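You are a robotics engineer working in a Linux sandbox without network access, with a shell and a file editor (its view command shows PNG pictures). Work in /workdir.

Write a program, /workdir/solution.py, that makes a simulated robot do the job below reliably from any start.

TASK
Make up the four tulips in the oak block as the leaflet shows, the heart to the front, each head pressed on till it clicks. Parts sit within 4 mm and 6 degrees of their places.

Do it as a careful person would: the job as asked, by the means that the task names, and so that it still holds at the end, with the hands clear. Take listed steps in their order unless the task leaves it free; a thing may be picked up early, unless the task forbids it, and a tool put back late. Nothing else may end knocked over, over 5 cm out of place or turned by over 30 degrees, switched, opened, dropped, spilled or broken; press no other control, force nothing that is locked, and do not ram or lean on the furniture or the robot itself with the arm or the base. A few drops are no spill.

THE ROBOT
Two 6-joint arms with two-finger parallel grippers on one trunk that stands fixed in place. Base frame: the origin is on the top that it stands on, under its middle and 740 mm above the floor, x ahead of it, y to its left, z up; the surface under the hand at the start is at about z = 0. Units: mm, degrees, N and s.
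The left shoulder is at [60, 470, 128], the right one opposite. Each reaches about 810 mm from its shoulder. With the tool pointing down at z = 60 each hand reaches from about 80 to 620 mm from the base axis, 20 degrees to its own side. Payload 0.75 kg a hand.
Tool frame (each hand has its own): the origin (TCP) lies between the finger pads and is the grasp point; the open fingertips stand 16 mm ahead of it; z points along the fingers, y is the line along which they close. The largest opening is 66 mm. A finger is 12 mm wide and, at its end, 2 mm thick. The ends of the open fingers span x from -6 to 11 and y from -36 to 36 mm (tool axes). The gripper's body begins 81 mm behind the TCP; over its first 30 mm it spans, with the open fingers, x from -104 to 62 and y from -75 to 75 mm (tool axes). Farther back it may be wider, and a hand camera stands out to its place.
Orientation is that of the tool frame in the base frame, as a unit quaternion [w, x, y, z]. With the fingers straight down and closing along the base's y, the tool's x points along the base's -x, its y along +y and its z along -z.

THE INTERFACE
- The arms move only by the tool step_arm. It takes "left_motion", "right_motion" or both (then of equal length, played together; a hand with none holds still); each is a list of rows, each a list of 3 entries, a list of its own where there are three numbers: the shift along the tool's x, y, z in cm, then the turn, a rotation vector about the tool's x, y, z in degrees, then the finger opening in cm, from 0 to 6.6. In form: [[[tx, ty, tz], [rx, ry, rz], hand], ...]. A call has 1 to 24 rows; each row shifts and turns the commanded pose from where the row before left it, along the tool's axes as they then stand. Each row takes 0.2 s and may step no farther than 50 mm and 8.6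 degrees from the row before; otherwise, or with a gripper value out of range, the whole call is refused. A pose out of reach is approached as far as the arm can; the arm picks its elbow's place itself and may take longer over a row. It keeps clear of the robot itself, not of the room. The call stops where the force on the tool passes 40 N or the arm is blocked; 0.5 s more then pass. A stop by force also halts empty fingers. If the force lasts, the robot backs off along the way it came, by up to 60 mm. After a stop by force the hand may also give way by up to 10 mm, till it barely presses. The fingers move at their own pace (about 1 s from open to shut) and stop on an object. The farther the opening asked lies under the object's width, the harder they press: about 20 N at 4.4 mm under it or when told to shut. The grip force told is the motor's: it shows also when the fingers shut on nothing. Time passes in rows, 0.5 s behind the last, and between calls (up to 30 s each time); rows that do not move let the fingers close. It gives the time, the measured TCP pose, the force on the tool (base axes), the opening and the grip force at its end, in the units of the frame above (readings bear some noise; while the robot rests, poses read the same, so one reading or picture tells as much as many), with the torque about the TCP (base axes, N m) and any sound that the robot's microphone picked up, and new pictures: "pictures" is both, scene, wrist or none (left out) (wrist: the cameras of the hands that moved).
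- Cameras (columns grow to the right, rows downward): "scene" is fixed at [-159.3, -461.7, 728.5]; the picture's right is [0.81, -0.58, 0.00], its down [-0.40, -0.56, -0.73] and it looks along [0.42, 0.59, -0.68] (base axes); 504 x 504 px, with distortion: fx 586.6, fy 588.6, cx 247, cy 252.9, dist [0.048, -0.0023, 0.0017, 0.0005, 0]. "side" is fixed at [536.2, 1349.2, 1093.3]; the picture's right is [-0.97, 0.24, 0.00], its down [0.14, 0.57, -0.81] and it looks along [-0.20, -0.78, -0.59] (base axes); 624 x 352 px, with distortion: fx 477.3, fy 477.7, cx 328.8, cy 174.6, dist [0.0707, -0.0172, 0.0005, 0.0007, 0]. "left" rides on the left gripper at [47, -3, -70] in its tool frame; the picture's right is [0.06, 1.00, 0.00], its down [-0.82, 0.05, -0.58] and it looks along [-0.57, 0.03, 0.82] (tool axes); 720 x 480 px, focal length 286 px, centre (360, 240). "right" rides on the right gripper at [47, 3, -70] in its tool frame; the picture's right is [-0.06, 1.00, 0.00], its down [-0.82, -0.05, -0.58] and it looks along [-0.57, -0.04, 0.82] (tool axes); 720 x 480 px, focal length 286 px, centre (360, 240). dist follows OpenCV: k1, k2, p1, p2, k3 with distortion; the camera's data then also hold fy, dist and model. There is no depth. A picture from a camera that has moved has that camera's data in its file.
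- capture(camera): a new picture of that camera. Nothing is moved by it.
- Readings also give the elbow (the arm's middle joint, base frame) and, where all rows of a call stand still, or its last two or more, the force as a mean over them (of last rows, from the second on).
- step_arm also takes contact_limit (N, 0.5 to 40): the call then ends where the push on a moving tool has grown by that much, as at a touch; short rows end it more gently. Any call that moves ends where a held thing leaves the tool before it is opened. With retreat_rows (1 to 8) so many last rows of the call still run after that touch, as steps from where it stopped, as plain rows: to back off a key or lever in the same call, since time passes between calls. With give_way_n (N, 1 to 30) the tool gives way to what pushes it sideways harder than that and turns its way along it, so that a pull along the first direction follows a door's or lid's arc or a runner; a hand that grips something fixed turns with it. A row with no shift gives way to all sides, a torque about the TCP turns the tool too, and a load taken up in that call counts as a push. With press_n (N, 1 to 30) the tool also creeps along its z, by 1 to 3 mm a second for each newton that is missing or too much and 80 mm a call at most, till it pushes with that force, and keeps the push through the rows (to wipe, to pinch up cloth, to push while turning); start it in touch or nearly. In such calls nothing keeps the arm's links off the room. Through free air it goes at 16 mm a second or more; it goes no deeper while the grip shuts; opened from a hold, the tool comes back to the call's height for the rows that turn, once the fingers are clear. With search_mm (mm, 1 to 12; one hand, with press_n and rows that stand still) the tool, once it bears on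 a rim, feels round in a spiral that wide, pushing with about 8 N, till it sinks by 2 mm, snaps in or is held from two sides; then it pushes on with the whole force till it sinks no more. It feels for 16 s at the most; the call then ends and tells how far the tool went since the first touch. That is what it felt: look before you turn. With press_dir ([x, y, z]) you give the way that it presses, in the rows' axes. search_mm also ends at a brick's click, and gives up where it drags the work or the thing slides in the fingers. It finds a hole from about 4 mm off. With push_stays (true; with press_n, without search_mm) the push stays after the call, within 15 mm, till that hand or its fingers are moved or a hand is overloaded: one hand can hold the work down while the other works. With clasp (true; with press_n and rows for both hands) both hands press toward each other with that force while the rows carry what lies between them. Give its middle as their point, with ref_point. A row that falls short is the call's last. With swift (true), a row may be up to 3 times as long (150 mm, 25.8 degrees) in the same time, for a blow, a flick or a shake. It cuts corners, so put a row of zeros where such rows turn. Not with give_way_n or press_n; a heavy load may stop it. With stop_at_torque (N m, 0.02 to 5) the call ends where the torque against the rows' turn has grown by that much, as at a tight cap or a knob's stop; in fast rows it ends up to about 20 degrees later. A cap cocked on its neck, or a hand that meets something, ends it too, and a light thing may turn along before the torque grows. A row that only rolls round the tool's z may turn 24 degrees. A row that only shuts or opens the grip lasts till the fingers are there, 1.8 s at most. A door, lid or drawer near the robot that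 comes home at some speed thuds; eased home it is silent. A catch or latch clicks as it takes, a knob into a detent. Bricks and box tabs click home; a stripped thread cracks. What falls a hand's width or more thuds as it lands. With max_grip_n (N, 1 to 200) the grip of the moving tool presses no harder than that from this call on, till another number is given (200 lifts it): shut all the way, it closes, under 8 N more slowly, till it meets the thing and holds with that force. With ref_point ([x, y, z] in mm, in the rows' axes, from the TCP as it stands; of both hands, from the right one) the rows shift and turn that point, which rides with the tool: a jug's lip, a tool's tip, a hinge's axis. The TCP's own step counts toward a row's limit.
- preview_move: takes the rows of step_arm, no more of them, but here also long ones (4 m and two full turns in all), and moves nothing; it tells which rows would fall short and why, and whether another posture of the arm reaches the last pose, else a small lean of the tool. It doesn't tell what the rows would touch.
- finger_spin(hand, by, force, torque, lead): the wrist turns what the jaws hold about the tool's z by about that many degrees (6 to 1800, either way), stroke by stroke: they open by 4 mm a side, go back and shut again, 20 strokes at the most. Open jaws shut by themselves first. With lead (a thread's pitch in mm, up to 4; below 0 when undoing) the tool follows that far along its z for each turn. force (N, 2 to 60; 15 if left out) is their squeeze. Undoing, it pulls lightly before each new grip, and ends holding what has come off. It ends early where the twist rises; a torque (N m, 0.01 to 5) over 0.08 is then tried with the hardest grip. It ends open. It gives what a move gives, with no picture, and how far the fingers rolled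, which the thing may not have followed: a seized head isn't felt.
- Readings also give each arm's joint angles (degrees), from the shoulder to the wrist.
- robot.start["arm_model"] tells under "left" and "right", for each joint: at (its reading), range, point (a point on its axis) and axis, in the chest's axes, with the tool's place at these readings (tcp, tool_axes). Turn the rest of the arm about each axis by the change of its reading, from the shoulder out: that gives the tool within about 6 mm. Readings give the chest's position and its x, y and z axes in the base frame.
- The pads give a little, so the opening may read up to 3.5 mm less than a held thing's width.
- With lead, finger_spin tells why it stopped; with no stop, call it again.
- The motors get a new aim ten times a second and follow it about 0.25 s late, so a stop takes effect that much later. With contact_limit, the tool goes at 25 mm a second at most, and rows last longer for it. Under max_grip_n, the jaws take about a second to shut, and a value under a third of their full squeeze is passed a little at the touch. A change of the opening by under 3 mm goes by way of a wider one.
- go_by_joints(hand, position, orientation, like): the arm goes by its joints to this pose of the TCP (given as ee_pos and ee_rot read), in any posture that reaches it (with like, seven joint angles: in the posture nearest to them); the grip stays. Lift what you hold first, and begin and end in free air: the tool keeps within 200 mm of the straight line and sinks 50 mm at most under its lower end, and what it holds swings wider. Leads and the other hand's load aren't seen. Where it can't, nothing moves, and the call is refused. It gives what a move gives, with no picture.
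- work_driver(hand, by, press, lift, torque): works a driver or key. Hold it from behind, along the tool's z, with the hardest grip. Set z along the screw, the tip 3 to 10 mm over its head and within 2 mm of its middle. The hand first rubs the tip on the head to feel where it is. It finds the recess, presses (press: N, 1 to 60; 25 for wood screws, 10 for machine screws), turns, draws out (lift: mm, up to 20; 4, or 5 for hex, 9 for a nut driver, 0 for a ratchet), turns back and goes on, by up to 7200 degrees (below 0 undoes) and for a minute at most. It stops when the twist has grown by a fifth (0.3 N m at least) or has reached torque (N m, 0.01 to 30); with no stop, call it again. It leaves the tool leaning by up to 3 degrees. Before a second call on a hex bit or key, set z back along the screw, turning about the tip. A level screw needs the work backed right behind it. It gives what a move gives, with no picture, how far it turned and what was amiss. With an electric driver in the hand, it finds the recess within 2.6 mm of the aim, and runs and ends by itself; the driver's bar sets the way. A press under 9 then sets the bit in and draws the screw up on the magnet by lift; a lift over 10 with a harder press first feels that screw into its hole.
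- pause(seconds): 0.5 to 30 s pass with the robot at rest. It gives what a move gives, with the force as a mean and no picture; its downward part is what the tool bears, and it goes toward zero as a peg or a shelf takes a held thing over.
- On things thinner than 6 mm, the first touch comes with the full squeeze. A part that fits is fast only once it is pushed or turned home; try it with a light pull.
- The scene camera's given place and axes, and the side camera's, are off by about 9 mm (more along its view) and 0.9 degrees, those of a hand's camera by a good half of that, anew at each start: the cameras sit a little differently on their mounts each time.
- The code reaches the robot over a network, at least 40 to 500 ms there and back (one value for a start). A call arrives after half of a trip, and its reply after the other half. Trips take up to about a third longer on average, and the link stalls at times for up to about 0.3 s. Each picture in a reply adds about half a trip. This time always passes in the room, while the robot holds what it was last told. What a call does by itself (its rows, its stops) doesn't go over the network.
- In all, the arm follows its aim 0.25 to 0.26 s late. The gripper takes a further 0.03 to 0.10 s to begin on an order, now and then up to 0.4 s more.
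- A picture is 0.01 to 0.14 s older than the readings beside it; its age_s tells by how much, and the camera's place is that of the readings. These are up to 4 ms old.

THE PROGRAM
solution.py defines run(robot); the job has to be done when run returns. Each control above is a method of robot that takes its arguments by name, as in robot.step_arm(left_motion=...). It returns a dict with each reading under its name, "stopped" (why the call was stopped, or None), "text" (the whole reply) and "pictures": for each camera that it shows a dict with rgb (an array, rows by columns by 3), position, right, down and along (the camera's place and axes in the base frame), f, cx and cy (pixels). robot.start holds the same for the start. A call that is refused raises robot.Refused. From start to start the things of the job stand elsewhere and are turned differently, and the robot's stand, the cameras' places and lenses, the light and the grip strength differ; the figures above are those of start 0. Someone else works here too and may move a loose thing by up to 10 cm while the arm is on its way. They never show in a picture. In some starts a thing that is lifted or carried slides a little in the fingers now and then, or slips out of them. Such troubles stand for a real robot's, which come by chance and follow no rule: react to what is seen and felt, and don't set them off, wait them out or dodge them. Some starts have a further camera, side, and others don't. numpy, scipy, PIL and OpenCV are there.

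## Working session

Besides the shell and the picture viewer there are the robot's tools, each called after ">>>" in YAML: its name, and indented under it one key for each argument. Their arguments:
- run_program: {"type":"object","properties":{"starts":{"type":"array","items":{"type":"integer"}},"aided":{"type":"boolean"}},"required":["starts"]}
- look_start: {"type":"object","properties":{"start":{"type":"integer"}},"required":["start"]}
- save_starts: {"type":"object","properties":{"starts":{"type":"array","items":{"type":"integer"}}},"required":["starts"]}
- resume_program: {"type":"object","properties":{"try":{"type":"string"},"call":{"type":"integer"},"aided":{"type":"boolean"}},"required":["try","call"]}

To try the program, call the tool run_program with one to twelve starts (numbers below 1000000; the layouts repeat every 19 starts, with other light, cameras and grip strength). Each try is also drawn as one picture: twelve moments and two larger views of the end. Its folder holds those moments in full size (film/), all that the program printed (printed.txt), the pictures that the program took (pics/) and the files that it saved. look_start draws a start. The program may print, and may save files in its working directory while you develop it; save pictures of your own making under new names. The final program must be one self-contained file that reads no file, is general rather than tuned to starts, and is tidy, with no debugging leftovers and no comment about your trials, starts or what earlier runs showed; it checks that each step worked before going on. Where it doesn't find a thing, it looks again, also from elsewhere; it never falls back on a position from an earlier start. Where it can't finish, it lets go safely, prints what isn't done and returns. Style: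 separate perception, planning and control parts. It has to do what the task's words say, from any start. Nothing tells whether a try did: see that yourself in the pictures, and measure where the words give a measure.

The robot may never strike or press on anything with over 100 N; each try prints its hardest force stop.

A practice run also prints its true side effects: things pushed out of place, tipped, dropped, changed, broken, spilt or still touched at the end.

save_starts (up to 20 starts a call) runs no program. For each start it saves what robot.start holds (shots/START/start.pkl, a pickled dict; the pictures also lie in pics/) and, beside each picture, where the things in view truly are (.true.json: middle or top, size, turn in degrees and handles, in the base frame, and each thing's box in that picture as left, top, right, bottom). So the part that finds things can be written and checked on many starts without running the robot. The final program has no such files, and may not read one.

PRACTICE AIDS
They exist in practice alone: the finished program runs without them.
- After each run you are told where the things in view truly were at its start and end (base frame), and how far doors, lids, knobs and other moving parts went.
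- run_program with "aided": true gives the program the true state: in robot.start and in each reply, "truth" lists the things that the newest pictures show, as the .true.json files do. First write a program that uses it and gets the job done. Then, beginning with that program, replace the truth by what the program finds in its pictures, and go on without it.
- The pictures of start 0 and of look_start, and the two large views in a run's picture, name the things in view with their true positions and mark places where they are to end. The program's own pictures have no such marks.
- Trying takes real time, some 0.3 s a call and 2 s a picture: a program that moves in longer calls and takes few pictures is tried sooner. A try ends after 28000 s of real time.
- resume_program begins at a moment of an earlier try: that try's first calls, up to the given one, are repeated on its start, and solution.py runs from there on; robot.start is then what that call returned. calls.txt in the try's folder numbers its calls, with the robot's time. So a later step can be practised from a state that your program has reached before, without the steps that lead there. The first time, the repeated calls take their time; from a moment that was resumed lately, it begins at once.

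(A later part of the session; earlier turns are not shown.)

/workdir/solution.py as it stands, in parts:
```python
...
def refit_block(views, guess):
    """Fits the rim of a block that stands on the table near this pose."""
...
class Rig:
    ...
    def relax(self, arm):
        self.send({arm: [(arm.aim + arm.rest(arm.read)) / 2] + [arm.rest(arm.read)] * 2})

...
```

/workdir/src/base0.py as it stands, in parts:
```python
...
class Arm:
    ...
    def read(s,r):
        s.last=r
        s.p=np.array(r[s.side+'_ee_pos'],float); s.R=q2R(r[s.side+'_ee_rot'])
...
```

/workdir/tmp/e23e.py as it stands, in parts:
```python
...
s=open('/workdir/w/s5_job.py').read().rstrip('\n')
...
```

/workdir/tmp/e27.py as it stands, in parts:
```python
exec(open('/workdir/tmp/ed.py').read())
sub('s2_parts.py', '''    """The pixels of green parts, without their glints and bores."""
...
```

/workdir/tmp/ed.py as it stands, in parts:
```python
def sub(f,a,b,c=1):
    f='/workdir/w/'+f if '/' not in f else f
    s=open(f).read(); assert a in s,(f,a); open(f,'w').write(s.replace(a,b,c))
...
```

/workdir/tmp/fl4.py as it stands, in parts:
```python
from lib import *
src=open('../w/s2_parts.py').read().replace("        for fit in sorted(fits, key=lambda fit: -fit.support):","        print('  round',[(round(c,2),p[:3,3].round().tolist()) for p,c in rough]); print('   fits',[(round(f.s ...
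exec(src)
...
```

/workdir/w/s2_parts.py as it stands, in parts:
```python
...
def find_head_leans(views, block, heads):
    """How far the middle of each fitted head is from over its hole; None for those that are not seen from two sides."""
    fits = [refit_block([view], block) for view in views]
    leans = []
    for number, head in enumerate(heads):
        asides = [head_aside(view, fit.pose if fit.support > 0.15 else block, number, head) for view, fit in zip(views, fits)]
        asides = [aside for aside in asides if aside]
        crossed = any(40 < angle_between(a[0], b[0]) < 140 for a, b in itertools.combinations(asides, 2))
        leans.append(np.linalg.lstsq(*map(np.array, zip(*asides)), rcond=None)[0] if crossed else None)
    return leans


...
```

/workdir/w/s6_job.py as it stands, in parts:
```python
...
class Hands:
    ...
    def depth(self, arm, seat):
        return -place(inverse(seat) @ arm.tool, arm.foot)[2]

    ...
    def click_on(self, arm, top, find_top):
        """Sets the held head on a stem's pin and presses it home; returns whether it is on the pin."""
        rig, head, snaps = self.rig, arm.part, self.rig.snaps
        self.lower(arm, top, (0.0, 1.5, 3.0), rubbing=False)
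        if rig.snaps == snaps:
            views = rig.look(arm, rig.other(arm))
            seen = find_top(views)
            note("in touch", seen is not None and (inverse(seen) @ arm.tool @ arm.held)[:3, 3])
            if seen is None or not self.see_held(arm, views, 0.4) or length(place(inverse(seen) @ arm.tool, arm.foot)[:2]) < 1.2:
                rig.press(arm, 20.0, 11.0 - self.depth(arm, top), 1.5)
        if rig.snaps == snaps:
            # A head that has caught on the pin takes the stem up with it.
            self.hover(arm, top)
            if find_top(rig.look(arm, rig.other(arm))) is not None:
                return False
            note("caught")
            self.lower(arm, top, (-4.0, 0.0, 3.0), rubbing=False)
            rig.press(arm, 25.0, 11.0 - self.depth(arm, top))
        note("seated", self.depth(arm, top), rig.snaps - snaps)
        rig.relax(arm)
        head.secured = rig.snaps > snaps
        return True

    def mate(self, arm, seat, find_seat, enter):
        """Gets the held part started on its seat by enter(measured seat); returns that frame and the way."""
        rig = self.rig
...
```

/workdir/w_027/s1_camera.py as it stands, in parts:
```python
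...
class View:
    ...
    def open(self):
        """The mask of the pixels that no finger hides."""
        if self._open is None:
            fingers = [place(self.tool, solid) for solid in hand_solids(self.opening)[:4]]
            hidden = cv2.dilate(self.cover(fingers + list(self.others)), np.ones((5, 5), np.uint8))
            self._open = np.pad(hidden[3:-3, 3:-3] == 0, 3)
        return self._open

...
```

```bash
cd /workdir; grep -a -h "seated" runs/02[3-7]*/notes.txt | awk '{print $4,$5}' | sort -k2,2 -k1,1n | tr '\n' ';'; echo; grep -a -B12 -A8 "caught" runs/02[3-7]*/notes.txt | cut -c1-150 | grep -a -E "caught|seated|press|in touch|touch" | head -50; grep -n "def depth" -A6 w/s6_job.py; grep -n "def press" -A32 w/s4_control.py; grep -n "def hover" -A8 w/s6_job.py
```

```text
11.47 0;5.14 1;5.16 1;5.71 1;5.88 1;5.96 1;6.34 1;6.37 1;6.56 1;6.62 1;6.62 1;6.66 1;6.75 1;6.79 1;6.80 1;6.98 1;7.08 1;7.09 1;7.12 1;7.14 1;7.18 1;7.28 1;7.49 1;7.55 1;7.81 1;
runs/026_start18/notes.txt-1618 t5128 in touch [-2.97 -3.45 -2.87]
runs/026_start18/notes.txt:1623 t5138 caught
runs/026_start18/notes.txt-1627 t5146 press 2.50 [-0.51  0.09 -0.01] [ 0.1 -0.5  1.1] 0
runs/026_start18/notes.txt-1628 t5147 press 5.00 [-0.83 -0.3  -2.86] [3.4 4.1 6.6] 0
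runs/026_start18/notes.txt-1629 t5148 press 7.50 [-0.83 -0.98 -3.63] [-2.6 -4.4  2.9] 0
runs/026_start18/notes.txt-1630 t5150 press 10.00 [-1.66 -2.75 -5.09] [ -8.  -12.4  -1.1] 1
runs/026_start18/notes.txt-1630 t5150 seated 5.88 1
runs/027_start41/notes.txt-1016 t2907 in touch [-2.82 -4.91 -3.22]
runs/027_start41/notes.txt:1019 t2914 caught
runs/027_start41/notes.txt-1023 t2920 press 2.50 [-1.2  -0.65 -0.52] [-0.3 -1.2 -0.1] 0
runs/027_start41/notes.txt-1024 t2922 press 5.00 [-0.78 -1.26 -0.7 ] [ 0.  -1.2  1.5] 0
runs/027_start41/notes.txt-1025 t2922 press 7.50 [-0.83 -1.05 -2.57] [-0.5 -0.7  3.9] 1
runs/027_start41/notes.txt-1026 t2924 press 10.00 [-0.62 -1.16 -3.97] [ 5.7 10.5 13.1] 1
runs/027_start41/notes.txt-1026 t2924 seated 5.16 1
runs/027_start48/notes.txt-798 t2299 in touch False
runs/027_start48/notes.txt-799 t2300 press 2.50 [ 0.05 -0.81 -2.36] [-0.4  3.   0.4] 0
runs/027_start48/notes.txt-800 t2301 press 5.00 [-0.48 -1.28 -2.99] [1.4 5.4 3.1] 0
runs/027_start48/notes.txt-801 t2302 press 7.50 [-0.21 -2.46 -5.78] [1.4 6.7 5.5] 0
runs/027_start48/notes.txt-802 t2303 press 10.00 [-0.01 -2.32 -6.81] [1.9 4.6 6.1] 0
runs/027_start48/notes.txt:807 t2312 caught
runs/027_start48/notes.txt-811 t2318 press 2.50 [ 0.13 -1.81 -1.34] [ -2.9 -10.6  -4. ] 0
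runs/027_start48/notes.txt-812 t2319 press 5.00 [ 0.14 -1.27 -2.88] [0.5 0.2 0.8] 0
runs/027_start48/notes.txt-813 t2320 press 7.50 [-0.69 -2.25 -6.95] [ -2.8 -11.1  -2.3] 0
runs/027_start48/notes.txt-813 t2320 seated 11.47 0
runs/027_start48/notes.txt-1024 t2828 in touch False
runs/027_start48/notes.txt-1025 t2830 press 2.50 [-0.3   0.49 -0.01] [-0.3  3.6  1.9] 0
runs/027_start48/notes.txt-1026 t2831 press 5.00 [ 0.16 -0.78 -0.1 ] [0.4 2.4 2.8] 0
runs/027_start48/notes.txt-1027 t2832 press 7.50 [-0.27 -1.1  -0.64] [0.8 6.7 7.4] 0
runs/027_start48/notes.txt-1028 t2833 press 10.00 [-0.42 -0.6  -0.72] [0.8 3.8 7.3] 0
runs/027_start48/notes.txt-1029 t2834 press 12.50 [-0.78 -0.89 -1.49] [-0.3  3.3  9.3] 0
runs/027_start48/notes.txt:1032 t2838 caught
runs/027_start48/notes.txt-1036 t2845 press 2.50 [-0.78 -0.53 -1.37] [0.2 0.9 1.1] 0
runs/027_start48/notes.txt-1037 t2846 press 5.00 [-0.42 -2.3  -3.37] [-0.6 -0.1 -0.4] 0
runs/027_start48/notes.txt-1038 t2847 press 7.50 [-0.15 -1.88 -4.15] [-0.7  1.4  3.1] 0
runs/027_start48/notes.txt-1039 t2848 press 10.00 [-0.12 -0.21 -4.49] [0.2 3.  6.2] 0
runs/027_start48/notes.txt-1040 t2849 press 12.50 [-0.6  -0.66 -5.49] [0.3 0.  5.5] 1
runs/027_start52/notes.txt-712 t2165 in touch [-3.44 -2.92 -1.35]
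runs/027_start52/notes.txt:714 t2169 caught
runs/027_start52/notes.txt-718 t2177 press 2.50 [-0.22 -0.04 -0.19] [1.  1.8 2.9] 0
runs/027_start52/notes.txt-719 t2178 press 5.00 [-0.31 -2.52 -0.85] [1.1 3.5 3.6] 0
runs/027_start52/notes.txt-720 t2179 press 7.50 [-0.86 -1.43 -0.9 ] [1.9 5.3 8. ] 0
runs/027_start52/notes.txt-721 t2180 press 10.00 [-0.62 -0.45 -2.98] [ 0.4 -2.2  3.1] 1
runs/027_start52/notes.txt-722 t2182 press 12.50 [-0.67 -1.08 -4.07] [1.2 0.6 5.7] 1
169:    def depth(self, arm, seat):
170-        return -place(inverse(seat) @ arm.tool, arm.foot)[2]
171-
172-    def lower(self, arm, seat, depths, rubbing=True):
173-        """Lowers the held part in small steps and rubs it in where it lags; returns how deep it has got."""
174-        start = self.over(arm, seat, 0.0)
175-        for depth in depths:
234:    def press(self, arm, most, deepest, least=-1e3):
235-        """Presses the held part straight down, harder and harder, until a step after it snaps or until it has sunk so far.
236-
237-        It gives up on a part that has not sunk by the least under a firm push.
238-        """
239-        before, rest, start, snapped = self.snaps, arm.aim, place(arm.tool, arm.foot), False
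240-        for force in np.arange(2.5, most + 0.1, 2.5):
241-            gone = place(arm.tool, arm.foot) - start
242-            if snapped or -gone[2] > deepest or force > 13.0 and -gone[2] < least:
243-                break
244-            snapped = self.snaps > before
245-            rest = rest + arm.step_toward(self.joints_for(arm, shifted(arm.tool, gone * (-0.7, -0.7, 0.0))), arm.foot, (1.0, 1.0, 0.7))
246-            aim = rest + arm.strain(arm.joints, -Z * force, arm.foot)
247-            self.send({arm: [aim + arm.WIGGLE, aim]})
248-            note("press", force, place(arm.tool, arm.foot) - start, arm.force, self.snaps - before)
249-
250-    def relax(self, arm):
251-        self.send({arm: [(arm.aim + arm.rest(arm.read)) / 2] + [arm.rest(arm.read)] * 2})
252-
253-    def grip(self, arm, opening, force=200.0):
254-        """Moves the fingers alone and returns the opening that they come to."""
255-        if (opening, force) != (arm.opening, arm.squeeze):
256-            arm.opening, arm.squeeze = float(opening), force
257-            self.send({arm: [arm.aim] * 2}, max_grip_n=force)
258-        return arm.width
259-
260-    def prepare(self, arm, opening=WIDE_OPEN):
261-        """Gets an empty hand ready for work: the other one out of its way, its fingers set where they have room to move."""
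262-        self.park(self.other(arm))
263-        spaces = [self.space(arm, width) for width in np.linspace(arm.width, opening, 4)]
264-        if opening != arm.opening and min(space.clearance(arm.joints) for space in spaces) < 8.0:
265-            poses = (shifted(backed(arm.tool, back), Z * up) for up in (30, 60, 100, 150) for back in (0, 40))
266-            if next(self.visit(arm, (pose for pose in poses if min(space.room([pose]) for space in spaces) > 15.0)), None) is None:
185:    def hover(self, arm, seat):
186-        """Raises the held part off its seat."""
187-        raised = self.over(arm, seat, 10.0)
188-        self.rig.slide(arm, raised, pace=4.0, learn=0.0)
189-        self.rig.settle(arm, raised, 2.0, arm.foot, (1.0, 1.0, 1.0), tries=3)
190-
191-    def click_on(self, arm, top, find_top):
192-        """Sets the held head on a stem's pin and presses it home; returns whether it is on the pin."""
193-        rig, head, snaps = self.rig, arm.part, self.rig.snaps
```

```bash
cd /workdir; cp -r w w_028pre; cat > tmp/e28.py <<'EOF'
exec(open('/workdir/tmp/ed.py').read())
sub('s6_job.py','''        head.secured = rig.snaps > snaps
        return True

    def mate(''','''        head.secured = rig.snaps > snaps
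        # A head that has sunk deeper than its socket goes is beside the pin.
        return head.secured or self.depth(arm, top) < 9.5

    def mate(''')
sub('s2_parts.py','''        leans.append(np.linalg.lstsq(*map(np.array, zip(*asides)), rcond=None)[0] if crossed else None)''',
'''        leans.append(np.linalg.lstsq(*map(np.array, zip(*asides)), rcond=None)[0] + ROW_SIGHT_OFFSET if crossed else None)''')
EOF
cat tmp/ed.py; sed -n 1,60p w/s2_parts.py; cat final.py
```

```text
def sub(f,a,b,c=1):
    f='/workdir/w/'+f if '/' not in f else f
    s=open(f).read(); assert a in s,(f,a); open(f,'w').write(s.replace(a,b,c))
def cut(f,a,z,b):
    """replace from the start of a up to (not including) z"""
    f='/workdir/w/'+f if '/' not in f else f
    s=open(f).read(); i=s.index(a); j=s.index(z,i+1) if z else len(s); open(f,'w').write(s[:i]+b+s[j:])


# =============================================================================================
# Perception: the loose parts
# =============================================================================================

def outline(view, pose, solids, spacing=3.0):
    """Points on the outline that convex solids have together in a picture, and its outward normals."""
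    points, pixels, normals, owners, hulls = [], [], [], [], []
    for k, solid in enumerate(solids):
        corners = view.project(place(pose, solid))
        order = cv2.convexHull(corners.astype(np.float32), returnPoints=False).ravel()
        order = np.r_[order, order[0]]
        sides = np.diff(corners[order], axis=0)
        outward = unit(sides[:, ::-1] * (1, -1))
        walked = np.r_[0.0, np.cumsum(length(sides))]
        stops = np.linspace(0.0, walked[-1], int(min(walked[-1] / spacing, 150)) + 4)[:-1] + 0.01
        side = np.minimum(np.searchsorted(walked, stops) - 1, len(sides) - 1)
        share = ((stops - walked[side]) / (length(sides[side]) + 1e-9))[:, None]
        points.append(solid[order[side]] * (1 - share) + solid[order[side + 1]] * share)
        pixels.append(corners[order[side]] + sides[side] * share)
        normals.append(outward[side])
        owners.append(np.full(len(stops), k))
        hulls.append((outward, (outward * corners[order[:-1]]).sum(1)))
    points, pixels, normals, owners = map(np.concatenate, (points, pixels, normals, owners))
    free = view.pick(view.open, pixels) & ((place(pose, points) - view.eye) @ view.camera[:3, 2] > 20)
    for k, (outward, limits) in enumerate(hulls):
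        free &= (owners == k) | (((pixels + 0.8 * normals) @ outward.T - limits).max(1) > 0)
    return points[free], normals[free]


def green_edge(inside, outside):
    """Weighs the steps from a green part to something else."""
    return np.clip(greenness(inside) / 0.04, 0, 1) * np.clip((0.08 - greenness(outside)) / 0.06, 0, 1)


def is_green(colour):
    return greenness(colour) > 0.03


def paleness(colour):
    """0 on wood and coloured things, rising to 1 on white ones."""
    brightest = colour.max(-1)
    return np.clip((colour.min(-1) / (brightest + 1.0) - 0.62) / 0.25, 0, 1) * np.clip((brightest - 70.0) / 40.0, 0, 1)


def petal_tints(colour):
    """How much pixel values have the tint of each head, from 0 to 1."""
    red, green, blue = np.moveaxis(colour + 6.0, -1, 0)
    reddish = (green < 0.48 * red) & (blue < 0.52 * red) & (blue > 0.72 * green)
    pinkish = (blue - green > 0.02 * red) & (green < 0.91 * red) & (red > 60) & ~reddish
    yellowish = (blue < 0.45 * green + np.maximum(green - 215.0, 0.0) * 1.5) & (green > 0.66 * red) & (green < 1.03 * red)
    whitish = np.clip(2.0 * blue / np.maximum(red, green) - 1.0, 0, 1) * np.clip((red - 60.0) / 40.0, 0, 1) * ~pinkish
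    return {"red": 1.0 * reddish, "pink": 1.0 * pinkish, "yellow": 1.0 * yellowish, "white": whitish}


def petal_likeness(name, colour):
    """How much pixel values look like petals of this colour, from 0 to 1. Glints and shadows count a little."""
    tints = petal_tints(colour)
    if name == "white":
"""Builds the clean solution.py from w/ and lists unused names."""
import ast, glob, re, builtins, collections
src = ''.join(open(f).read() for f in sorted(glob.glob('/workdir/w/s[0-9]*.py')))
src = re.sub(r'^ *(note|NOTES\.append|tell|tell_leaf|tell_tulip|checkpoint)\(.*\n', '', src, flags=re.M)
src = re.sub(r'^ *(self|arm)\.force = .*\n', '', src, flags=re.M)
open('/workdir/solution.py', 'w').write(src)
tree = ast.parse(src)
loads = collections.Counter(n.id for n in ast.walk(tree) if isinstance(n, ast.Name) and isinstance(n.ctx, ast.Load))
attrs = collections.Counter(n.attr for n in ast.walk(tree) if isinstance(n, ast.Attribute) and isinstance(n.ctx, ast.Load))
stores = {n.id for n in ast.walk(tree) if isinstance(n, ast.Name) and isinstance(n.ctx, ast.Store)} | {n.arg for n in ast.walk(tree) if isinstance(n, ast.arg)}
defs = {n.name for n in ast.walk(tree) if isinstance(n, (ast.FunctionDef, ast.ClassDef, ast.ExceptHandler)) and n.name}
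imports = {(a.asname or a.name).split('.')[0] for n in ast.walk(tree) if isinstance(n, (ast.Import, ast.ImportFrom)) for a in n.names}
print('undefined', set(loads) - stores - defs - imports - set(dir(builtins)))
print('unused', {n for n in stores | defs | imports if not loads[n] and not attrs[n] and not n.startswith('_')})
print('unread attributes', {n.attr for n in ast.walk(tree) if isinstance(n, ast.Attribute) and isinstance(n.ctx, ast.Store)} - set(attrs))
for f in ast.walk(tree):
    if isinstance(f, ast.FunctionDef):
        names = [n for n in ast.walk(f) if isinstance(n, ast.Name)]
        idle = ({n.id for n in names if isinstance(n.ctx, ast.Store)} | {a.arg for a in f.args.args}) - {n.id for n in names if isinstance(n.ctx, ast.Load)}
        idle = {n for n in idle if not n.startswith('_') and n != 'self'}
        if idle: print('idle in', f.name, idle)
print(len(src.splitlines()), 'lines; longest', max(map(len, src.splitlines())))
```

```bash
cd /workdir; cat > tmp/e28.py <<'EOF'
exec(open('/workdir/tmp/ed.py').read())
sub('s6_job.py','''        rig.relax(arm)
        head.secured = rig.snaps > snaps
        return True

    def mate(''','''        # A head that sinks deeper than its socket goes is beside the pin.
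        beside = self.depth(arm, top) > 9.5
        rig.relax(arm)
        head.secured = rig.snaps > snaps
        return head.secured or not beside

    def mate(''')
sub('s2_parts.py','''        leans.append(np.linalg.lstsq(*map(np.array, zip(*asides)), rcond=None)[0] if crossed else None)''',
'''        leans.append(np.linalg.lstsq(*map(np.array, zip(*asides)), rcond=None)[0] + X * shortfall if crossed else None)''')
sub('s2_parts.py','''    fits = [refit_block([view], block) for view in views]
    leans = []
''','''    fits = [refit_block([view], block) for view in views]
    # Against the block, the slanting views put the heads this much nearer to the robot than they are.
    shortfall, leans = 0.8, []
''')
EOF
python3 tmp/e28.py && python3 final.py && python3 -c "
import solution as s; print(s.X, s.run)"; grep -n -i -E "note|debug|start [0-9]|truth|open\(|pickle" solution.py | head -20; head -30 solution.py
```

```text
undefined set()
unused set()
unread attributes set()
3097 lines; longest 151
[1. 0. 0.] <function run at 0x7fae70cf9e40>
444:    def open(self):
2301:        """Notes the block's pose; what is fitted to it has moved along."""
2346:    def note_stems(self, views):
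2351:    def note_rest(self):
2352:        """The rest lies under the middles of the stems that it bears; it is noted anew if they show that it has moved."""
2369:    def note_leaves(self, views, region, first):
2370:        """Notes the leaves in a region; one that stands where none is known counts as the first, or as another missing one."""
2387:                self.note_stems(self.views_of(arm, middle, 290, 3, bearing(plainest.pose[:3, 2]) - 90))
2390:        self.note_rest()
2408:            self.note_leaves(views, around(middle + (130, 10, 0), 170), self.leaves[0])
2432:        """Takes new pictures of a place and notes the loose parts of this one's kind that they show."""
2438:            self.note_stems(views)
2439:            self.note_rest()
2445:            self.note_leaves(views, region, part)
"""Make up four tulips in the oak block with a two-armed robot.

The file has five parts: geometry, perception, planning, control and the job itself.
Lengths are in mm, angles in degrees; a pose is a 4 x 4 matrix in the robot's base frame.
"""
import copy
import functools
import heapq
import itertools
import math
from collections import namedtuple

import cv2
import numpy as np
from scipy.ndimage import map_coordinates
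from scipy.spatial import ConvexHull
from scipy.spatial.transform import Rotation

cv2.setNumThreads(1)

# =============================================================================================
# Geometry: the parts, the leaflet's design and the robot
# =============================================================================================

# The block's frame: x to the right and y to the back as seen from the heart, z up from the table.
BLOCK_HALF = np.array([110.0, 40.0])
BLOCK_TOP, HOLE_DEPTH = 44.0, 32.0
HOLES = np.array([[x, 0.0, BLOCK_TOP] for x in (-81, -27, 27, 81)])
HEART = np.array([0.0, -25.0, BLOCK_TOP])
HEART_TO_FRONT = -90.0
```

>>> run_program:
  starts: [57,58,61,62,63,66,69,70]

```text
start 57: the program ran to its end; ended at 4511 s after 1597 calls; force stops 1, the hardest at 43 N; side effects: none; picture: runs/028_start57/film.png
truly, at the start (base frame, mm): oak block middle [258.0, 71.0, 22.0], turned 62.0 degrees; short stem middle [261.0, 261.0, 21.0], turned -111.0 degrees; tulip leaf middle [342.0, -136.0, 51.0], turned -68.0 degrees; longest stem middle [289.0, 336.0, 21.0], turned -111.0 degrees; tulip leaf middle [367.0, -197.0, 51.0], turned -68.0 degrees; long stem middle [304.0, 373.0, 21.0], turned -111.0 degrees; tulip leaf middle [404.0, -112.0, 51.0], turned -68.0 degrees; shortest stem middle [275.0, 299.0, 21.0], turned -111.0 degrees; tulip leaf middle [430.0, -183.0, 14.0], turned -60.0 degrees; pink tulip head middle [232.0, -251.0, 39.0], turned 112.0 degrees; white tulip head middle [268.0, -165.0, 39.0], turned 112.0 degrees; yellow tulip head middle [207.0, -190.0, 39.0], turned 112.0 degrees; red tulip head middle [303.0, -243.0, 39.0], turned -132.0 degrees; leaflet middle [548.0, 169.0, 133.0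], turned -90.0 degrees; peg board middle [311.0, -183.0, 13.0], turned -68.0 degrees; stem rest middle [280.0, 319.0, 12.0], turned -111.0 degrees
truly, at the end (base frame, mm): oak block middle [327.0, 43.0, 22.0], turned -92.0 degrees; short stem middle [330.0, 124.0, 93.0], turned 177.0 degrees; tulip leaf middle [335.0, -47.0, 84.0], turned -128.0 degrees; longest stem middle [329.0, 70.0, 118.0], turned -59.0 degrees; tulip leaf middle [313.0, 10.0, 85.0], turned 119.0 degrees; long stem middle [326.0, 16.0, 105.0], turned -156.0 degrees; tulip leaf middle [317.0, 77.0, 85.0], turned 57.0 degrees; shortest stem middle [324.0, -38.0, 80.0], turned -91.0 degrees; tulip leaf middle [342.0, 131.0, 85.0], turned -55.0 degrees; pink tulip head middle [329.0, 123.0, 195.0], turned 176.0 degrees; white tulip head middle [329.0, 70.0, 245.0], turned -64.0 degrees; yellow tulip head middle [325.0, 16.0, 220.0], turned -23.0 degrees; red tulip head middle [324.0, -39.0, 170.0], turned 49.0 degrees; folded pink t-shirt middle [265.0, -420.0, 30.0], turned -89.0 degrees; folded pink t-shirt middle [273.0, -417.0, 10.0], turned -91.0 degrees; stem rest middle [280.0, 319.0, 12.0], turned -111.0 degrees
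Done at 276 s: looking over the table
Done at 506 s: turning the block
Done at 626 s: stem 1
Done at 720 s: stem 2
Setback at 961 s with stem 3: the 186 mm stem would not go on
Setback at 1088 s with stem 3: the 186 mm stem is not in its place
Setback at 1260 s with stem 3: there is no room to grasp the 186 mm stem
Done at 1422 s: stem 3
Done at 1519 s: stem 4
Done at 1746 s: leaf 1
Setback at 1810 s with leaf 2: the right arm can't reach a pose
Setback at 1832 s with leaf 2: there is no room to fit the leaf 2
Done at 2197 s: leaf 2
Setback at 2306 s with leaf 4: the leaf 1 would not go on
Setback at 2374 s with leaf 4: the leaf 1 would not go on
Setback at 2438 s with leaf 4: the leaf 1 would not go on
Done at 2702 s: leaf 4
Done at 2923 s: leaf 3
Done at 3024 s: the pink head
Setback at 3132 s with the white head: the white head would not go on
Setback at 3391 s with the white head: the white head would not go on
Done at 3641 s: the white head
Done at 3752 s: the red head
Done at 3881 s: the yellow head
Done at 4506 s: setting the tulips right
The four tulips are made up.

start 58: the program ran to its end; ended at 408 s after 113 calls; force stops 0; side effects: none; picture: runs/028_start58/film.png
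truly, at the start (base frame, mm): oak block middle [325.0, 7.0, 22.0], turned -174.0 degrees; short stem middle [349.0, 240.0, 21.0], turned -62.0 degrees; tulip leaf middle [323.0, -168.0, 51.0], turned -93.0 degrees; longest stem middle [311.0, 310.0, 21.0], turned -62.0 degrees; tulip leaf middle [320.0, -233.0, 51.0], turned -93.0 degrees; long stem middle [293.0, 345.0, 21.0], turned -62.0 degrees; tulip leaf middle [389.0, -171.0, 51.0], turned -93.0 degrees; shortest stem middle [330.0, 275.0, 21.0], turned -62.0 degrees; tulip leaf middle [378.0, -249.0, 14.0], turned -42.0 degrees; pink tulip head middle [175.0, -224.0, 39.0], turned 87.0 degrees; white tulip head middle [244.0, -162.0, 39.0], turned 87.0 degrees; yellow tulip head middle [178.0, -159.0, 39.0], turned 87.0 degrees; red tulip head middle [246.0, -216.0, 39.0], turned 102.0 degrees; peg board middle [275.0, -197.0, 13.0], turned -93.0 degrees; leaflet middle [602.0, 117.0, 133.0], turned -97.0 degrees; stem rest middle [318.0, 292.0, 12.0], turned -62.0 degrees
truly, at the end (base frame, mm): oak block middle [362.0, 70.0, 22.0], turned -174.0 degrees; short stem middle [349.0, 240.0, 21.0], turned -62.0 degrees; tulip leaf middle [323.0, -168.0, 51.0], turned -93.0 degrees; longest stem middle [311.0, 310.0, 21.0], turned -62.0 degrees; tulip leaf middle [320.0, -233.0, 51.0], turned -93.0 degrees; long stem middle [293.0, 345.0, 21.0], turned -62.0 degrees; tulip leaf middle [389.0, -171.0, 51.0], turned -93.0 degrees; shortest stem middle [330.0, 275.0, 21.0], turned -62.0 degrees; tulip leaf middle [378.0, -249.0, 14.0], turned -42.0 degrees; pink tulip head middle [175.0, -224.0, 39.0], turned 87.0 degrees; white tulip head middle [244.0, -162.0, 39.0], turned 87.0 degrees; yellow tulip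 head middle [178.0, -159.0, 39.0], turned 87.0 degrees; red tulip head middle [246.0, -216.0, 39.0], turned 102.0 degrees; folded pink t-shirt middle [315.0, -470.0, 30.0], turned -89.0 degrees; folded pink t-shirt middle [323.0, -467.0, 10.0], turned -91.0 degrees; stem rest middle [318.0, 292.0, 12.0], turned -62.0 degrees
Done at 273 s: looking over the table
Setback at 347 s with turning the block: the block has been moved
Setback at 373 s with turning the block: there is no room to turn the block
Setback at 379 s with turning the block: there is no room to turn the block
Setback at 383 s with turning the block: there is no room to turn the block
Setback at 388 s with turning the block: there is no room to turn the block
Setback at 393 s with turning the block: there is no room to turn the block
Setback at 397 s with turning the block: there is no room to turn the block
Setback at 402 s with turning the block: there is no room to turn the block
Gave up on turning the block, because there is no room to turn the block.
Not done: turning the block, stem 1, stem 2, stem 3, stem 4, leaf 1, leaf 2, leaf 4, leaf 3, the pink head, the white head, the red head, the yellow head, setting the tulips right.

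start 61: the program ran to its end; ended at 3473 s after 1218 calls; force stops 0; side effects: none; picture: runs/028_start61/film.png
truly, at the start (base frame, mm): oak block middle [290.0, 61.0, 22.0], turned -81.0 degrees; short stem middle [268.0, 316.0, 21.0], turned -127.0 degrees; tulip leaf middle [445.0, -139.0, 16.0], turned -42.0 degrees; longest stem middle [317.0, 380.0, 21.0], turned -127.0 degrees; tulip leaf middle [445.0, -205.0, 51.0], turned -89.0 degrees; long stem middle [341.0, 412.0, 21.0], turned -127.0 degrees; tulip leaf middle [529.0, -111.0, 6.0], turned -161.0 degrees; shortest stem middle [292.0, 348.0, 21.0], turned -127.0 degrees; tulip leaf middle [511.0, -204.0, 51.0], turned -89.0 degrees; pink tulip head middle [300.0, -207.0, 39.0], turned 91.0 degrees; white tulip head middle [364.0, -140.0, 39.0], turned 91.0 degrees; yellow tulip head middle [298.0, -141.0, 39.0], turned 91.0 degrees; red tulip head middle [385.0, -207.0, 39.0], turned -135.0 degrees; peg board middle [398.0, -172.0, 13.0], turned -89.0 degrees; leaflet middle [591.0, 196.0, 133.0], turned -86.0 degrees; stem rest middle [303.0, 366.0, 12.0], turned -127.0 degrees
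truly, at the end (base frame, mm): oak block middle [350.0, 18.0, 22.0], turned -89.0 degrees; short stem middle [348.0, 98.0, 93.0], turned -46.0 degrees; tulip leaf middle [338.0, 51.0, 85.0], turned 63.0 degrees; longest stem middle [350.0, 43.0, 118.0], turned -35.0 degrees; tulip leaf middle [339.0, -15.0, 85.0], turned 120.0 degrees; long stem middle [351.0, -8.0, 105.0], turned -83.0 degrees; tulip leaf middle [360.0, 106.0, 85.0], turned -54.0 degrees; shortest stem middle [351.0, -63.0, 80.0], turned -99.0 degrees; tulip leaf middle [362.0, -71.0, 85.0], turned -124.0 degrees; pink tulip head middle [348.0, 98.0, 195.0], turned -180.0 degrees; white tulip head middle [349.0, 42.0, 245.0], turned -49.0 degrees; yellow tulip head middle [352.0, -8.0, 220.0], turned 129.0 degrees; red tulip head middle [350.0, -62.0, 170.0], turned 105.0 degrees; folded pink t-shirt middle [315.0, -420.0, 30.0], turned -89.0 degrees; stem rest middle [302.0, 366.0, 12.0], turned -127.0 degrees; folded pink t-shirt middle [323.0, -417.0, 10.0], turned -91.0 degrees
Done at 343 s: looking over the table
Setback at 409 s with turning the block: the block has been moved
Done at 500 s: turning the block
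Done at 625 s: stem 1
Setback at 639 s with stem 2: the 211 mm stem is no longer where it was
Done at 768 s: stem 2
Done at 856 s: stem 3
Done at 983 s: stem 4
Done at 1193 s: leaf 1
Done at 1430 s: leaf 2
Done at 1872 s: leaf 4
Setback at 1997 s with leaf 3: the leaf 1 would not go on
Done at 2187 s: leaf 3
Done at 2291 s: the pink head
Done at 2397 s: the white head
Done at 2495 s: the red head
Done at 2592 s: the yellow head
Done at 3468 s: setting the tulips right
The four tulips are made up.

start 62: the program ran to its end; ended at 3174 s after 1130 calls; force stops 0; side effects: none; picture: runs/028_start62/film.png
truly, at the start (base frame, mm): oak block middle [363.0, 60.0, 22.0], turned -105.0 degrees; short stem middle [355.0, 259.0, 21.0], turned -83.0 degrees; tulip leaf middle [414.0, -195.0, 51.0], turned -108.0 degrees; longest stem middle [345.0, 338.0, 21.0], turned -83.0 degrees; tulip leaf middle [385.0, -283.0, 12.0], turned -13.0 degrees; long stem middle [340.0, 378.0, 21.0], turned -83.0 degrees; tulip leaf middle [476.0, -216.0, 51.0], turned -108.0 degrees; shortest stem middle [350.0, 299.0, 21.0], turned -83.0 degrees; tulip leaf middle [456.0, -279.0, 51.0], turned -108.0 degrees; pink tulip head middle [255.0, -212.0, 39.0], turned 72.0 degrees; white tulip head middle [355.0, -182.0, 39.0], turned -47.0 degrees; yellow tulip head middle [276.0, -149.0, 39.0], turned 72.0 degrees; red tulip head middle [318.0, -248.0, 39.0], turned -39.0 degrees; peg board middle [360.0, -211.0, 13.0], turned -108.0 degrees; leaflet middle [610.0, 118.0, 133.0], turned -91.0 degrees; stem rest middle [344.0, 319.0, 12.0], turned -83.0 degrees
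truly, at the end (base frame, mm): oak block middle [350.0, 0.0, 22.0], turned -91.0 degrees; short stem middle [350.0, 81.0, 93.0], turned -32.0 degrees; tulip leaf middle [339.0, -33.0, 85.0], turned 119.0 degrees; longest stem middle [351.0, 26.0, 118.0], turned -97.0 degrees; tulip leaf middle [362.0, 88.0, 85.0], turned -54.0 degrees; long stem middle [351.0, -27.0, 105.0], turned -84.0 degrees; tulip leaf middle [361.0, -90.0, 84.0], turned -128.0 degrees; shortest stem middle [350.0, -81.0, 80.0], turned -82.0 degrees; tulip leaf middle [339.0, 34.0, 85.0], turned 60.0 degrees; pink tulip head middle [349.0, 80.0, 195.0], turned 173.0 degrees; white tulip head middle [350.0, 26.0, 246.0], turned -174.0 degrees; yellow tulip head middle [352.0, -27.0, 221.0], turned 23.0 degrees; red tulip head middle [351.0, -82.0, 170.0], turned 143.0 degrees; folded pink t-shirt middle [315.0, -470.0, 30.0], turned -89.0 degrees; stem rest middle [344.0, 318.0, 12.0], turned -83.0 degrees; folded pink t-shirt middle [323.0, -467.0, 10.0], turned -91.0 degrees
Done at 242 s: looking over the table
Done at 345 s: turning the block
Done at 427 s: stem 1
Done at 557 s: stem 2
Done at 641 s: stem 3
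Done at 741 s: stem 4
Done at 934 s: leaf 1
Done at 1152 s: leaf 2
Done at 1376 s: leaf 4
Done at 1663 s: leaf 3
Done at 1768 s: the pink head
Done at 1996 s: the white head
Done at 2085 s: the red head
Done at 2176 s: the yellow head
Setback at 2422 s with setting the tulips right: not all of the heads are to be seen
Done at 3170 s: setting the tulips right
The four tulips are made up.

start 63: the program ran to its end; ended at 2853 s after 1060 calls; force stops 0; side effects: none; picture: runs/028_start63/film.png
truly, at the start (base frame, mm): oak block middle [311.0, 37.0, 22.0], turned 25.0 degrees; short stem middle [381.0, 200.0, 21.0], turned -82.0 degrees; tulip leaf middle [274.0, -173.0, 51.0], turned -83.0 degrees; longest stem middle [370.0, 279.0, 21.0], turned -82.0 degrees; tulip leaf middle [282.0, -239.0, 51.0], turned -83.0 degrees; long stem middle [365.0, 319.0, 21.0], turned -82.0 degrees; tulip leaf middle [322.0, -171.0, 18.0], turned -129.0 degrees; shortest stem middle [375.0, 239.0, 21.0], turned -82.0 degrees; tulip leaf middle [347.0, -230.0, 51.0], turned -83.0 degrees; pink tulip head middle [138.0, -256.0, 39.0], turned 97.0 degrees; white tulip head middle [195.0, -182.0, 39.0], turned 97.0 degrees; yellow tulip head middle [129.0, -190.0, 39.0], turned 97.0 degrees; red tulip head middle [203.0, -248.0, 39.0], turned 97.0 degrees; peg board middle [232.0, -211.0, 13.0], turned -83.0 degrees; leaflet middle [613.0, 68.0, 133.0], turned -94.0 degrees; stem rest middle [370.0, 259.0, 12.0], turned -82.0 degrees
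truly, at the end (base frame, mm): oak block middle [383.0, 1.0, 22.0], turned -89.0 degrees; short stem middle [380.0, 82.0, 93.0], turned -93.0 degrees; tulip leaf middle [396.0, -89.0, 84.0], turned -126.0 degrees; longest stem middle [383.0, 27.0, 118.0], turned -118.0 degrees; tulip leaf middle [371.0, 34.0, 85.0], turned 62.0 degrees; long stem middle [385.0, -26.0, 105.0], turned -81.0 degrees; tulip leaf middle [372.0, -33.0, 85.0], turned 122.0 degrees; shortest stem middle [385.0, -81.0, 80.0], turned -91.0 degrees; tulip leaf middle [392.0, 89.0, 85.0], turned -56.0 degrees; pink tulip head middle [379.0, 81.0, 195.0], turned 65.0 degrees; white tulip head middle [383.0, 26.0, 245.0], turned -85.0 degrees; yellow tulip head middle [385.0, -27.0, 220.0], turned -67.0 degrees; red tulip head middle [387.0, -82.0, 170.0], turned -85.0 degrees; folded pink t-shirt middle [315.0, -520.0, 30.0], turned -89.0 degrees; folded pink t-shirt middle [323.0, -517.0, 10.0], turned -91.0 degrees; stem rest middle [370.0, 258.0, 12.0], turned -82.0 degrees
Done at 246 s: looking over the table
Done at 456 s: turning the block
Done at 551 s: stem 1
Done at 638 s: stem 2
Done at 722 s: stem 3
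Done at 817 s: stem 4
Done at 1063 s: leaf 1
Done at 1258 s: leaf 2
Done at 1511 s: leaf 4
Done at 1803 s: leaf 3
Done at 1954 s: the pink head
Done at 2086 s: the white head
Done at 2172 s: the red head
Done at 2341 s: the yellow head
Done at 2848 s: setting the tulips right
The four tulips are made up.

start 66: the program ran to its end; ended at 2790 s after 962 calls; force stops 0; side effects: none; picture: runs/028_start66/film.png
truly, at the start (base frame, mm): oak block middle [399.0, 71.0, 22.0], turned -104.0 degrees; short stem middle [270.0, 245.0, 21.0], turned -101.0 degrees; tulip leaf middle [350.0, -127.0, 51.0], turned -76.0 degrees; longest stem middle [285.0, 323.0, 21.0], turned -101.0 degrees; tulip leaf middle [378.0, -199.0, 14.0], turned 174.0 degrees; long stem middle [292.0, 362.0, 21.0], turned -101.0 degrees; tulip leaf middle [414.0, -110.0, 51.0], turned -76.0 degrees; shortest stem middle [277.0, 284.0, 21.0], turned -101.0 degrees; tulip leaf middle [431.0, -174.0, 51.0], turned -76.0 degrees; pink tulip head middle [226.0, -227.0, 39.0], turned 105.0 degrees; white tulip head middle [273.0, -146.0, 39.0], turned 105.0 degrees; yellow tulip head middle [222.0, -169.0, 39.0], turned -50.0 degrees; red tulip head middle [290.0, -210.0, 39.0], turned 105.0 degrees; peg board middle [313.0, -170.0, 13.0], turned -75.0 degrees; stem rest middle [278.0, 305.0, 12.0], turned -101.0 degrees; leaflet middle [588.0, 164.0, 133.0], turned -91.0 degrees
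truly, at the end (base frame, mm): oak block middle [310.0, 31.0, 22.0], turned -90.0 degrees; short stem middle [310.0, 112.0, 93.0], turned 164.0 degrees; tulip leaf middle [321.0, -59.0, 85.0], turned -125.0 degrees; longest stem middle [310.0, 57.0, 118.0], turned -67.0 degrees; tulip leaf middle [321.0, 121.0, 84.0], turned -53.0 degrees; long stem middle [310.0, 4.0, 105.0], turned -46.0 degrees; tulip leaf middle [298.0, -2.0, 85.0], turned 120.0 degrees; shortest stem middle [310.0, -50.0, 80.0], turned -102.0 degrees; tulip leaf middle [298.0, 65.0, 85.0], turned 61.0 degrees; pink tulip head middle [311.0, 113.0, 195.0], turned 77.0 degrees; white tulip head middle [310.0, 57.0, 245.0], turned 38.0 degrees; yellow tulip head middle [310.0, 4.0, 220.0], turned 131.0 degrees; red tulip head middle [310.0, -50.0, 170.0], turned -68.0 degrees; folded pink t-shirt middle [315.0, -420.0, 30.0], turned -89.0 degrees; folded pink t-shirt middle [323.0, -417.0, 10.0], turned -91.0 degrees; stem rest middle [278.0, 305.0, 12.0], turned -101.0 degrees
Done at 247 s: looking over the table
Done at 458 s: turning the block
Done at 566 s: stem 1
Done at 658 s: stem 2
Done at 748 s: stem 3
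Done at 843 s: stem 4
Done at 1063 s: leaf 1
Done at 1365 s: leaf 2
Done at 1547 s: leaf 4
Done at 1748 s: leaf 3
Done at 1864 s: the pink head
Done at 2029 s: the white head
Done at 2119 s: the red head
Done at 2215 s: the yellow head
Done at 2786 s: setting the tulips right
The four tulips are made up.

start 69: the program ran to its end; ended at 3284 s after 1137 calls; force stops 0; side effects: none; picture: runs/028_start69/film.png
truly, at the start (base frame, mm): oak block middle [309.0, 5.0, 22.0], turned -100.0 degrees; short stem middle [192.0, 180.0, 21.0], turned -73.0 degrees; tulip leaf middle [301.0, -238.0, 51.0], turned -72.0 degrees; longest stem middle [169.0, 256.0, 21.0], turned -73.0 degrees; tulip leaf middle [322.0, -300.0, 51.0], turned -72.0 degrees; long stem middle [158.0, 295.0, 21.0], turned -73.0 degrees; tulip leaf middle [363.0, -217.0, 51.0], turned -72.0 degrees; shortest stem middle [181.0, 218.0, 21.0], turned -73.0 degrees; tulip leaf middle [384.0, -279.0, 51.0], turned -72.0 degrees; pink tulip head middle [184.0, -346.0, 39.0], turned 109.0 degrees; white tulip head middle [225.0, -262.0, 39.0], turned 109.0 degrees; yellow tulip head middle [163.0, -283.0, 39.0], turned 109.0 degrees; red tulip head middle [248.0, -305.0, 39.0], turned -68.0 degrees; leaflet middle [561.0, 67.0, 133.0], turned -87.0 degrees; stem rest middle [172.0, 237.0, 12.0], turned -73.0 degrees; peg board middle [267.0, -283.0, 13.0], turned -71.0 degrees
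truly, at the end (base frame, mm): oak block middle [323.0, 5.0, 22.0], turned -91.0 degrees; short stem middle [324.0, 87.0, 93.0], turned -34.0 degrees; tulip leaf middle [310.0, -28.0, 85.0], turned 119.0 degrees; longest stem middle [323.0, 32.0, 118.0], turned -113.0 degrees; tulip leaf middle [331.0, -84.0, 85.0], turned -125.0 degrees; long stem middle [322.0, -22.0, 105.0], turned -82.0 degrees; tulip leaf middle [312.0, 39.0, 85.0], turned 60.0 degrees; shortest stem middle [320.0, -76.0, 80.0], turned -87.0 degrees; tulip leaf middle [337.0, 94.0, 85.0], turned -57.0 degrees; pink tulip head middle [325.0, 88.0, 195.0], turned 49.0 degrees; white tulip head middle [323.0, 32.0, 245.0], turned -71.0 degrees; yellow tulip head middle [322.0, -23.0, 220.0], turned -151.0 degrees; red tulip head middle [320.0, -75.0, 170.0], turned 147.0 degrees; peg board middle [267.0, -282.0, 13.0], turned -71.0 degrees; folded pink t-shirt middle [265.0, -520.0, 30.0], turned -89.0 degrees; folded pink t-shirt middle [273.0, -517.0, 10.0], turned -91.0 degrees
Done at 278 s: looking over the table
Done at 384 s: turning the block
Done at 477 s: stem 1
Done at 559 s: stem 2
Done at 660 s: stem 3
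Done at 755 s: stem 4
Setback at 827 s with leaf 1: there is no room to fit the leaf 3
Setback at 990 s with leaf 1: the right arm has no free path
Setback at 990 s with leaf 1: the right arm has no free path
Setback at 990 s with leaf 1: the right arm has no free path
Done at 1160 s: leaf 1
Done at 1410 s: leaf 2
Done at 1649 s: leaf 4
Done at 1858 s: leaf 3
Done at 1992 s: the pink head
Done at 2092 s: the white head
Done at 2180 s: the red head
Done at 2312 s: the yellow head
Done at 3280 s: setting the tulips right
The four tulips are made up.

start 70: the program ran to its end; ended at 3117 s after 1134 calls; force stops 0; side effects: none; picture: runs/028_start70/film.png
truly, at the start (base frame, mm): oak block middle [269.0, -37.0, 22.0], turned -168.0 degrees; short stem middle [336.0, 191.0, 21.0], turned -99.0 degrees; tulip leaf middle [297.0, -232.0, 16.0], turned -68.0 degrees; longest stem middle [349.0, 270.0, 21.0], turned -99.0 degrees; tulip leaf middle [306.0, -293.0, 15.0], turned -46.0 degrees; long stem middle [355.0, 310.0, 21.0], turned -99.0 degrees; tulip leaf middle [378.0, -216.0, 51.0], turned -90.0 degrees; shortest stem middle [342.0, 231.0, 21.0], turned -99.0 degrees; tulip leaf middle [379.0, -282.0, 51.0], turned -90.0 degrees; pink tulip head middle [168.0, -283.0, 39.0], turned 91.0 degrees; white tulip head middle [233.0, -217.0, 39.0], turned 91.0 degrees; yellow tulip head middle [167.0, -217.0, 39.0], turned 91.0 degrees; red tulip head middle [234.0, -283.0, 39.0], turned 91.0 degrees; leaflet middle [562.0, 15.0, 133.0], turned -94.0 degrees; peg board middle [266.0, -249.0, 13.0], turned -89.0 degrees; stem rest middle [343.0, 252.0, 12.0], turned -99.0 degrees
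truly, at the end (base frame, mm): oak block middle [355.0, -3.0, 22.0], turned -91.0 degrees; short stem middle [358.0, 80.0, 93.0], turned -41.0 degrees; tulip leaf middle [341.0, -38.0, 84.0], turned 119.0 degrees; longest stem middle [353.0, 24.0, 118.0], turned -112.0 degrees; tulip leaf middle [368.0, 88.0, 84.0], turned -49.0 degrees; long stem middle [353.0, -32.0, 105.0], turned -8.0 degrees; tulip leaf middle [364.0, -94.0, 84.0], turned -129.0 degrees; shortest stem middle [354.0, -85.0, 80.0], turned -100.0 degrees; tulip leaf middle [342.0, 31.0, 84.0], turned 61.0 degrees; pink tulip head middle [360.0, 82.0, 195.0], turned 67.0 degrees; white tulip head middle [350.0, 26.0, 246.0], turned -24.0 degrees; yellow tulip head middle [165.0, -218.0, 39.0], turned 91.0 degrees; red tulip head middle [438.0, -65.0, 16.0], turned 154.0 degrees; folded pink t-shirt middle [265.0, -520.0, 30.0], turned -89.0 degrees; peg board middle [265.0, -250.0, 13.0], turned -89.0 degrees; folded pink t-shirt middle [273.0, -517.0, 10.0], turned -91.0 degrees
Done at 265 s: looking over the table
Done at 398 s: turning the block
Done at 497 s: stem 1
Done at 581 s: stem 2
Done at 671 s: stem 3
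Done at 762 s: stem 4
Done at 956 s: leaf 1
Done at 1162 s: leaf 2
Done at 1359 s: leaf 4
Done at 1658 s: leaf 3
Done at 1756 s: the pink head
Setback at 1949 s with the white head: the white head would not go on
Setback at 2208 s with the white head: the right arm can't reach a pose
Done at 2208 s: the white head
Setback at 2352 s with the red head: the red head would not go on
Setback at 2737 s with the red head: the red head would not go on
Setback at 2883 s with the red head: the red head is not in its place
Setback at 2932 s with the red head: there is no room to grasp the red head
Setback at 2974 s with the red head: there is no room to grasp the red head
Setback at 3018 s with the red head: there is no room to grasp the red head
Setback at 3064 s with the red head: there is no room to grasp the red head
Setback at 3107 s with the red head: there is no room to grasp the red head
Gave up on the red head, because there is no room to grasp the red head.
Not done: the red head, the yellow head, setting the tulips right.
```

```bash
cd /workdir; ls runs | tail -9; diff -q solution.py runs/028_start58/solution.py; grep -n "def turn_block" -A75 w/s6_job.py
```

```text
027_start54
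028_start57
028_start58
028_start61
028_start62
028_start63
028_start66
028_start69
028_start70
409:    def turn_block(self):
410-        """Brings the block, heart to the front, to a place where all the parts can be fitted."""
411-        rig, table = self.rig, self.table
412-        for stroke in range(10):
413-            rig.prepare(rig.right)
414-            table.seek_block(rig.right)
415-            askew = abs(wrap(bearing(table.block[:3, 0]) - HEART_TO_FRONT))
416-            note("block", table.block, askew)
417-            tell("oak block")
418-            if self.site is not None and askew < 3.5 and length(table.block[:2, 3] - self.site) < 8.0:
419-                return
420-            if askew < 2.0 + 0.15 * stroke and (stroke > 7 or self.amiss_at(table.block, 2.0) <= self.bearable + stroke // 4):
421-                self.site = table.block[:2, 3]
422-                return
423-            spaces = [rig.space(arm, 0.0, ignore=["block"], other=NO_BALLS) for arm in rig.arms]
424-            planner, ways = BlockPlanner(spaces, rig.scene.obstacles(["block", "table"]), table.block), []
425-            while len(ways) < 6 and all(amiss > self.bearable + len(ways) // 3 for amiss, _ in ways):
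426-                planner.shunned = [spot for spot, amiss in self.verdicts if amiss > self.bearable]
427-                way = planner.search()
428-                ways.append((self.amiss_at(planner.pose(way[-1][0]), 8.0), way))
429-            self.bearable, way = min(ways, key=lambda pair: pair[0])
430-            note("stroke", self.bearable, len(way), planner.pose(way[-1][0]))
431-            self.hands.move_block(*planner.first_stroke(way))
432-        raise Trouble("the block could not be turned")
433-
434-    def insert_stem(self, number):
435-        hands, table = self.hands, self.table
436-        stem = table.stems[number]
437-        if hands.setbacks and not any(other.fitted for other in table.stems) and not any(arm.holds for arm in self.rig.arms):
438-            # The block may have been moved since it was turned.
439-            self.turn_block()
440-        seat = seat_for(stem, table.block, number)
441-        if not stem.fitted:
442-            arm = hands.take([stem], seat)
443-            hole, way = hands.mate(arm, seat, lambda views: find_hole(views, seat.pose),
444-                                   lambda hole: hands.lower(arm, hole, (-1, 2, 5, 8, 11)) > 7)
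445-            if way:
446-                self.rig.slide(arm, hands.over(arm, hole, -way.depth), pace=3.0, learn=0.0)
447-            table.put_block(shifted(table.block, hole[:3, 3] - seat.pose[:3, 3]))
448-            stem.fitted = True
449-            hands.let_go(arm, final_pose(stem, seat_for(stem, table.block, number)))
450-        self.check_stem(stem)
451-
452-    def check_stem(self, stem):
453-        top = place(stem.pose, Z * stem.shoulder)
454-        excesses = (stem_excess(view, stem) for view in self.table.close_looks(top, (55, 65), 2, [stem]))
455-        excess = next((excess for excess in excesses if excess is not None), None)
456-        note("stem excess", excess)
457-        if excess is None:
458-            self.unfit(stem)
459-        if excess < -15.0 or excess > 4.5 and stem.secured:
460-            # It is another stem than it was taken for, or it is upside down.
461-            self.hands.pull_out(stem)
462-            self.unfit(stem)
463-        if excess > 3.5 and not stem.secured:
464-            self.table.put(stem, shifted(stem.pose, Z * excess))
465-            self.hands.push_home(stem, excess)
466-            stem.secured = True
467-            raise Trouble(f"the {stem.name} stood too high")
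468-
469-    def top_of(self, number):
470-        stem = self.table.stems[number]
471-        return stem.pose @ frame(origin=Z * stem.size)
472-
473-    def thread_leaf(self, number):
474-        hands, table, stem = self.hands, self.table, self.table.stems[number]
475-        seat = seat_for(table.leaves[0], table.block, number)._replace(pose=self.top_of(number))
476-        if self.leaves[number] is None:
477-            arm = hands.take([leaf for leaf in table.leaves if not leaf.fitted], seat)
478-            leaf = arm.part
479-            top, way = hands.mate(arm, seat, lambda views: find_stem_top(views, stem),
480-                                  lambda top: hands.lower(arm, top, (0, 3, 6, 9, 13)) > 8)
481-            foot = shifted(stem.pose, Z * HOLE_DEPTH)
482-            self.leaves[number], leaf.fitted = leaf, True
483-            try:
484-                if way:
```

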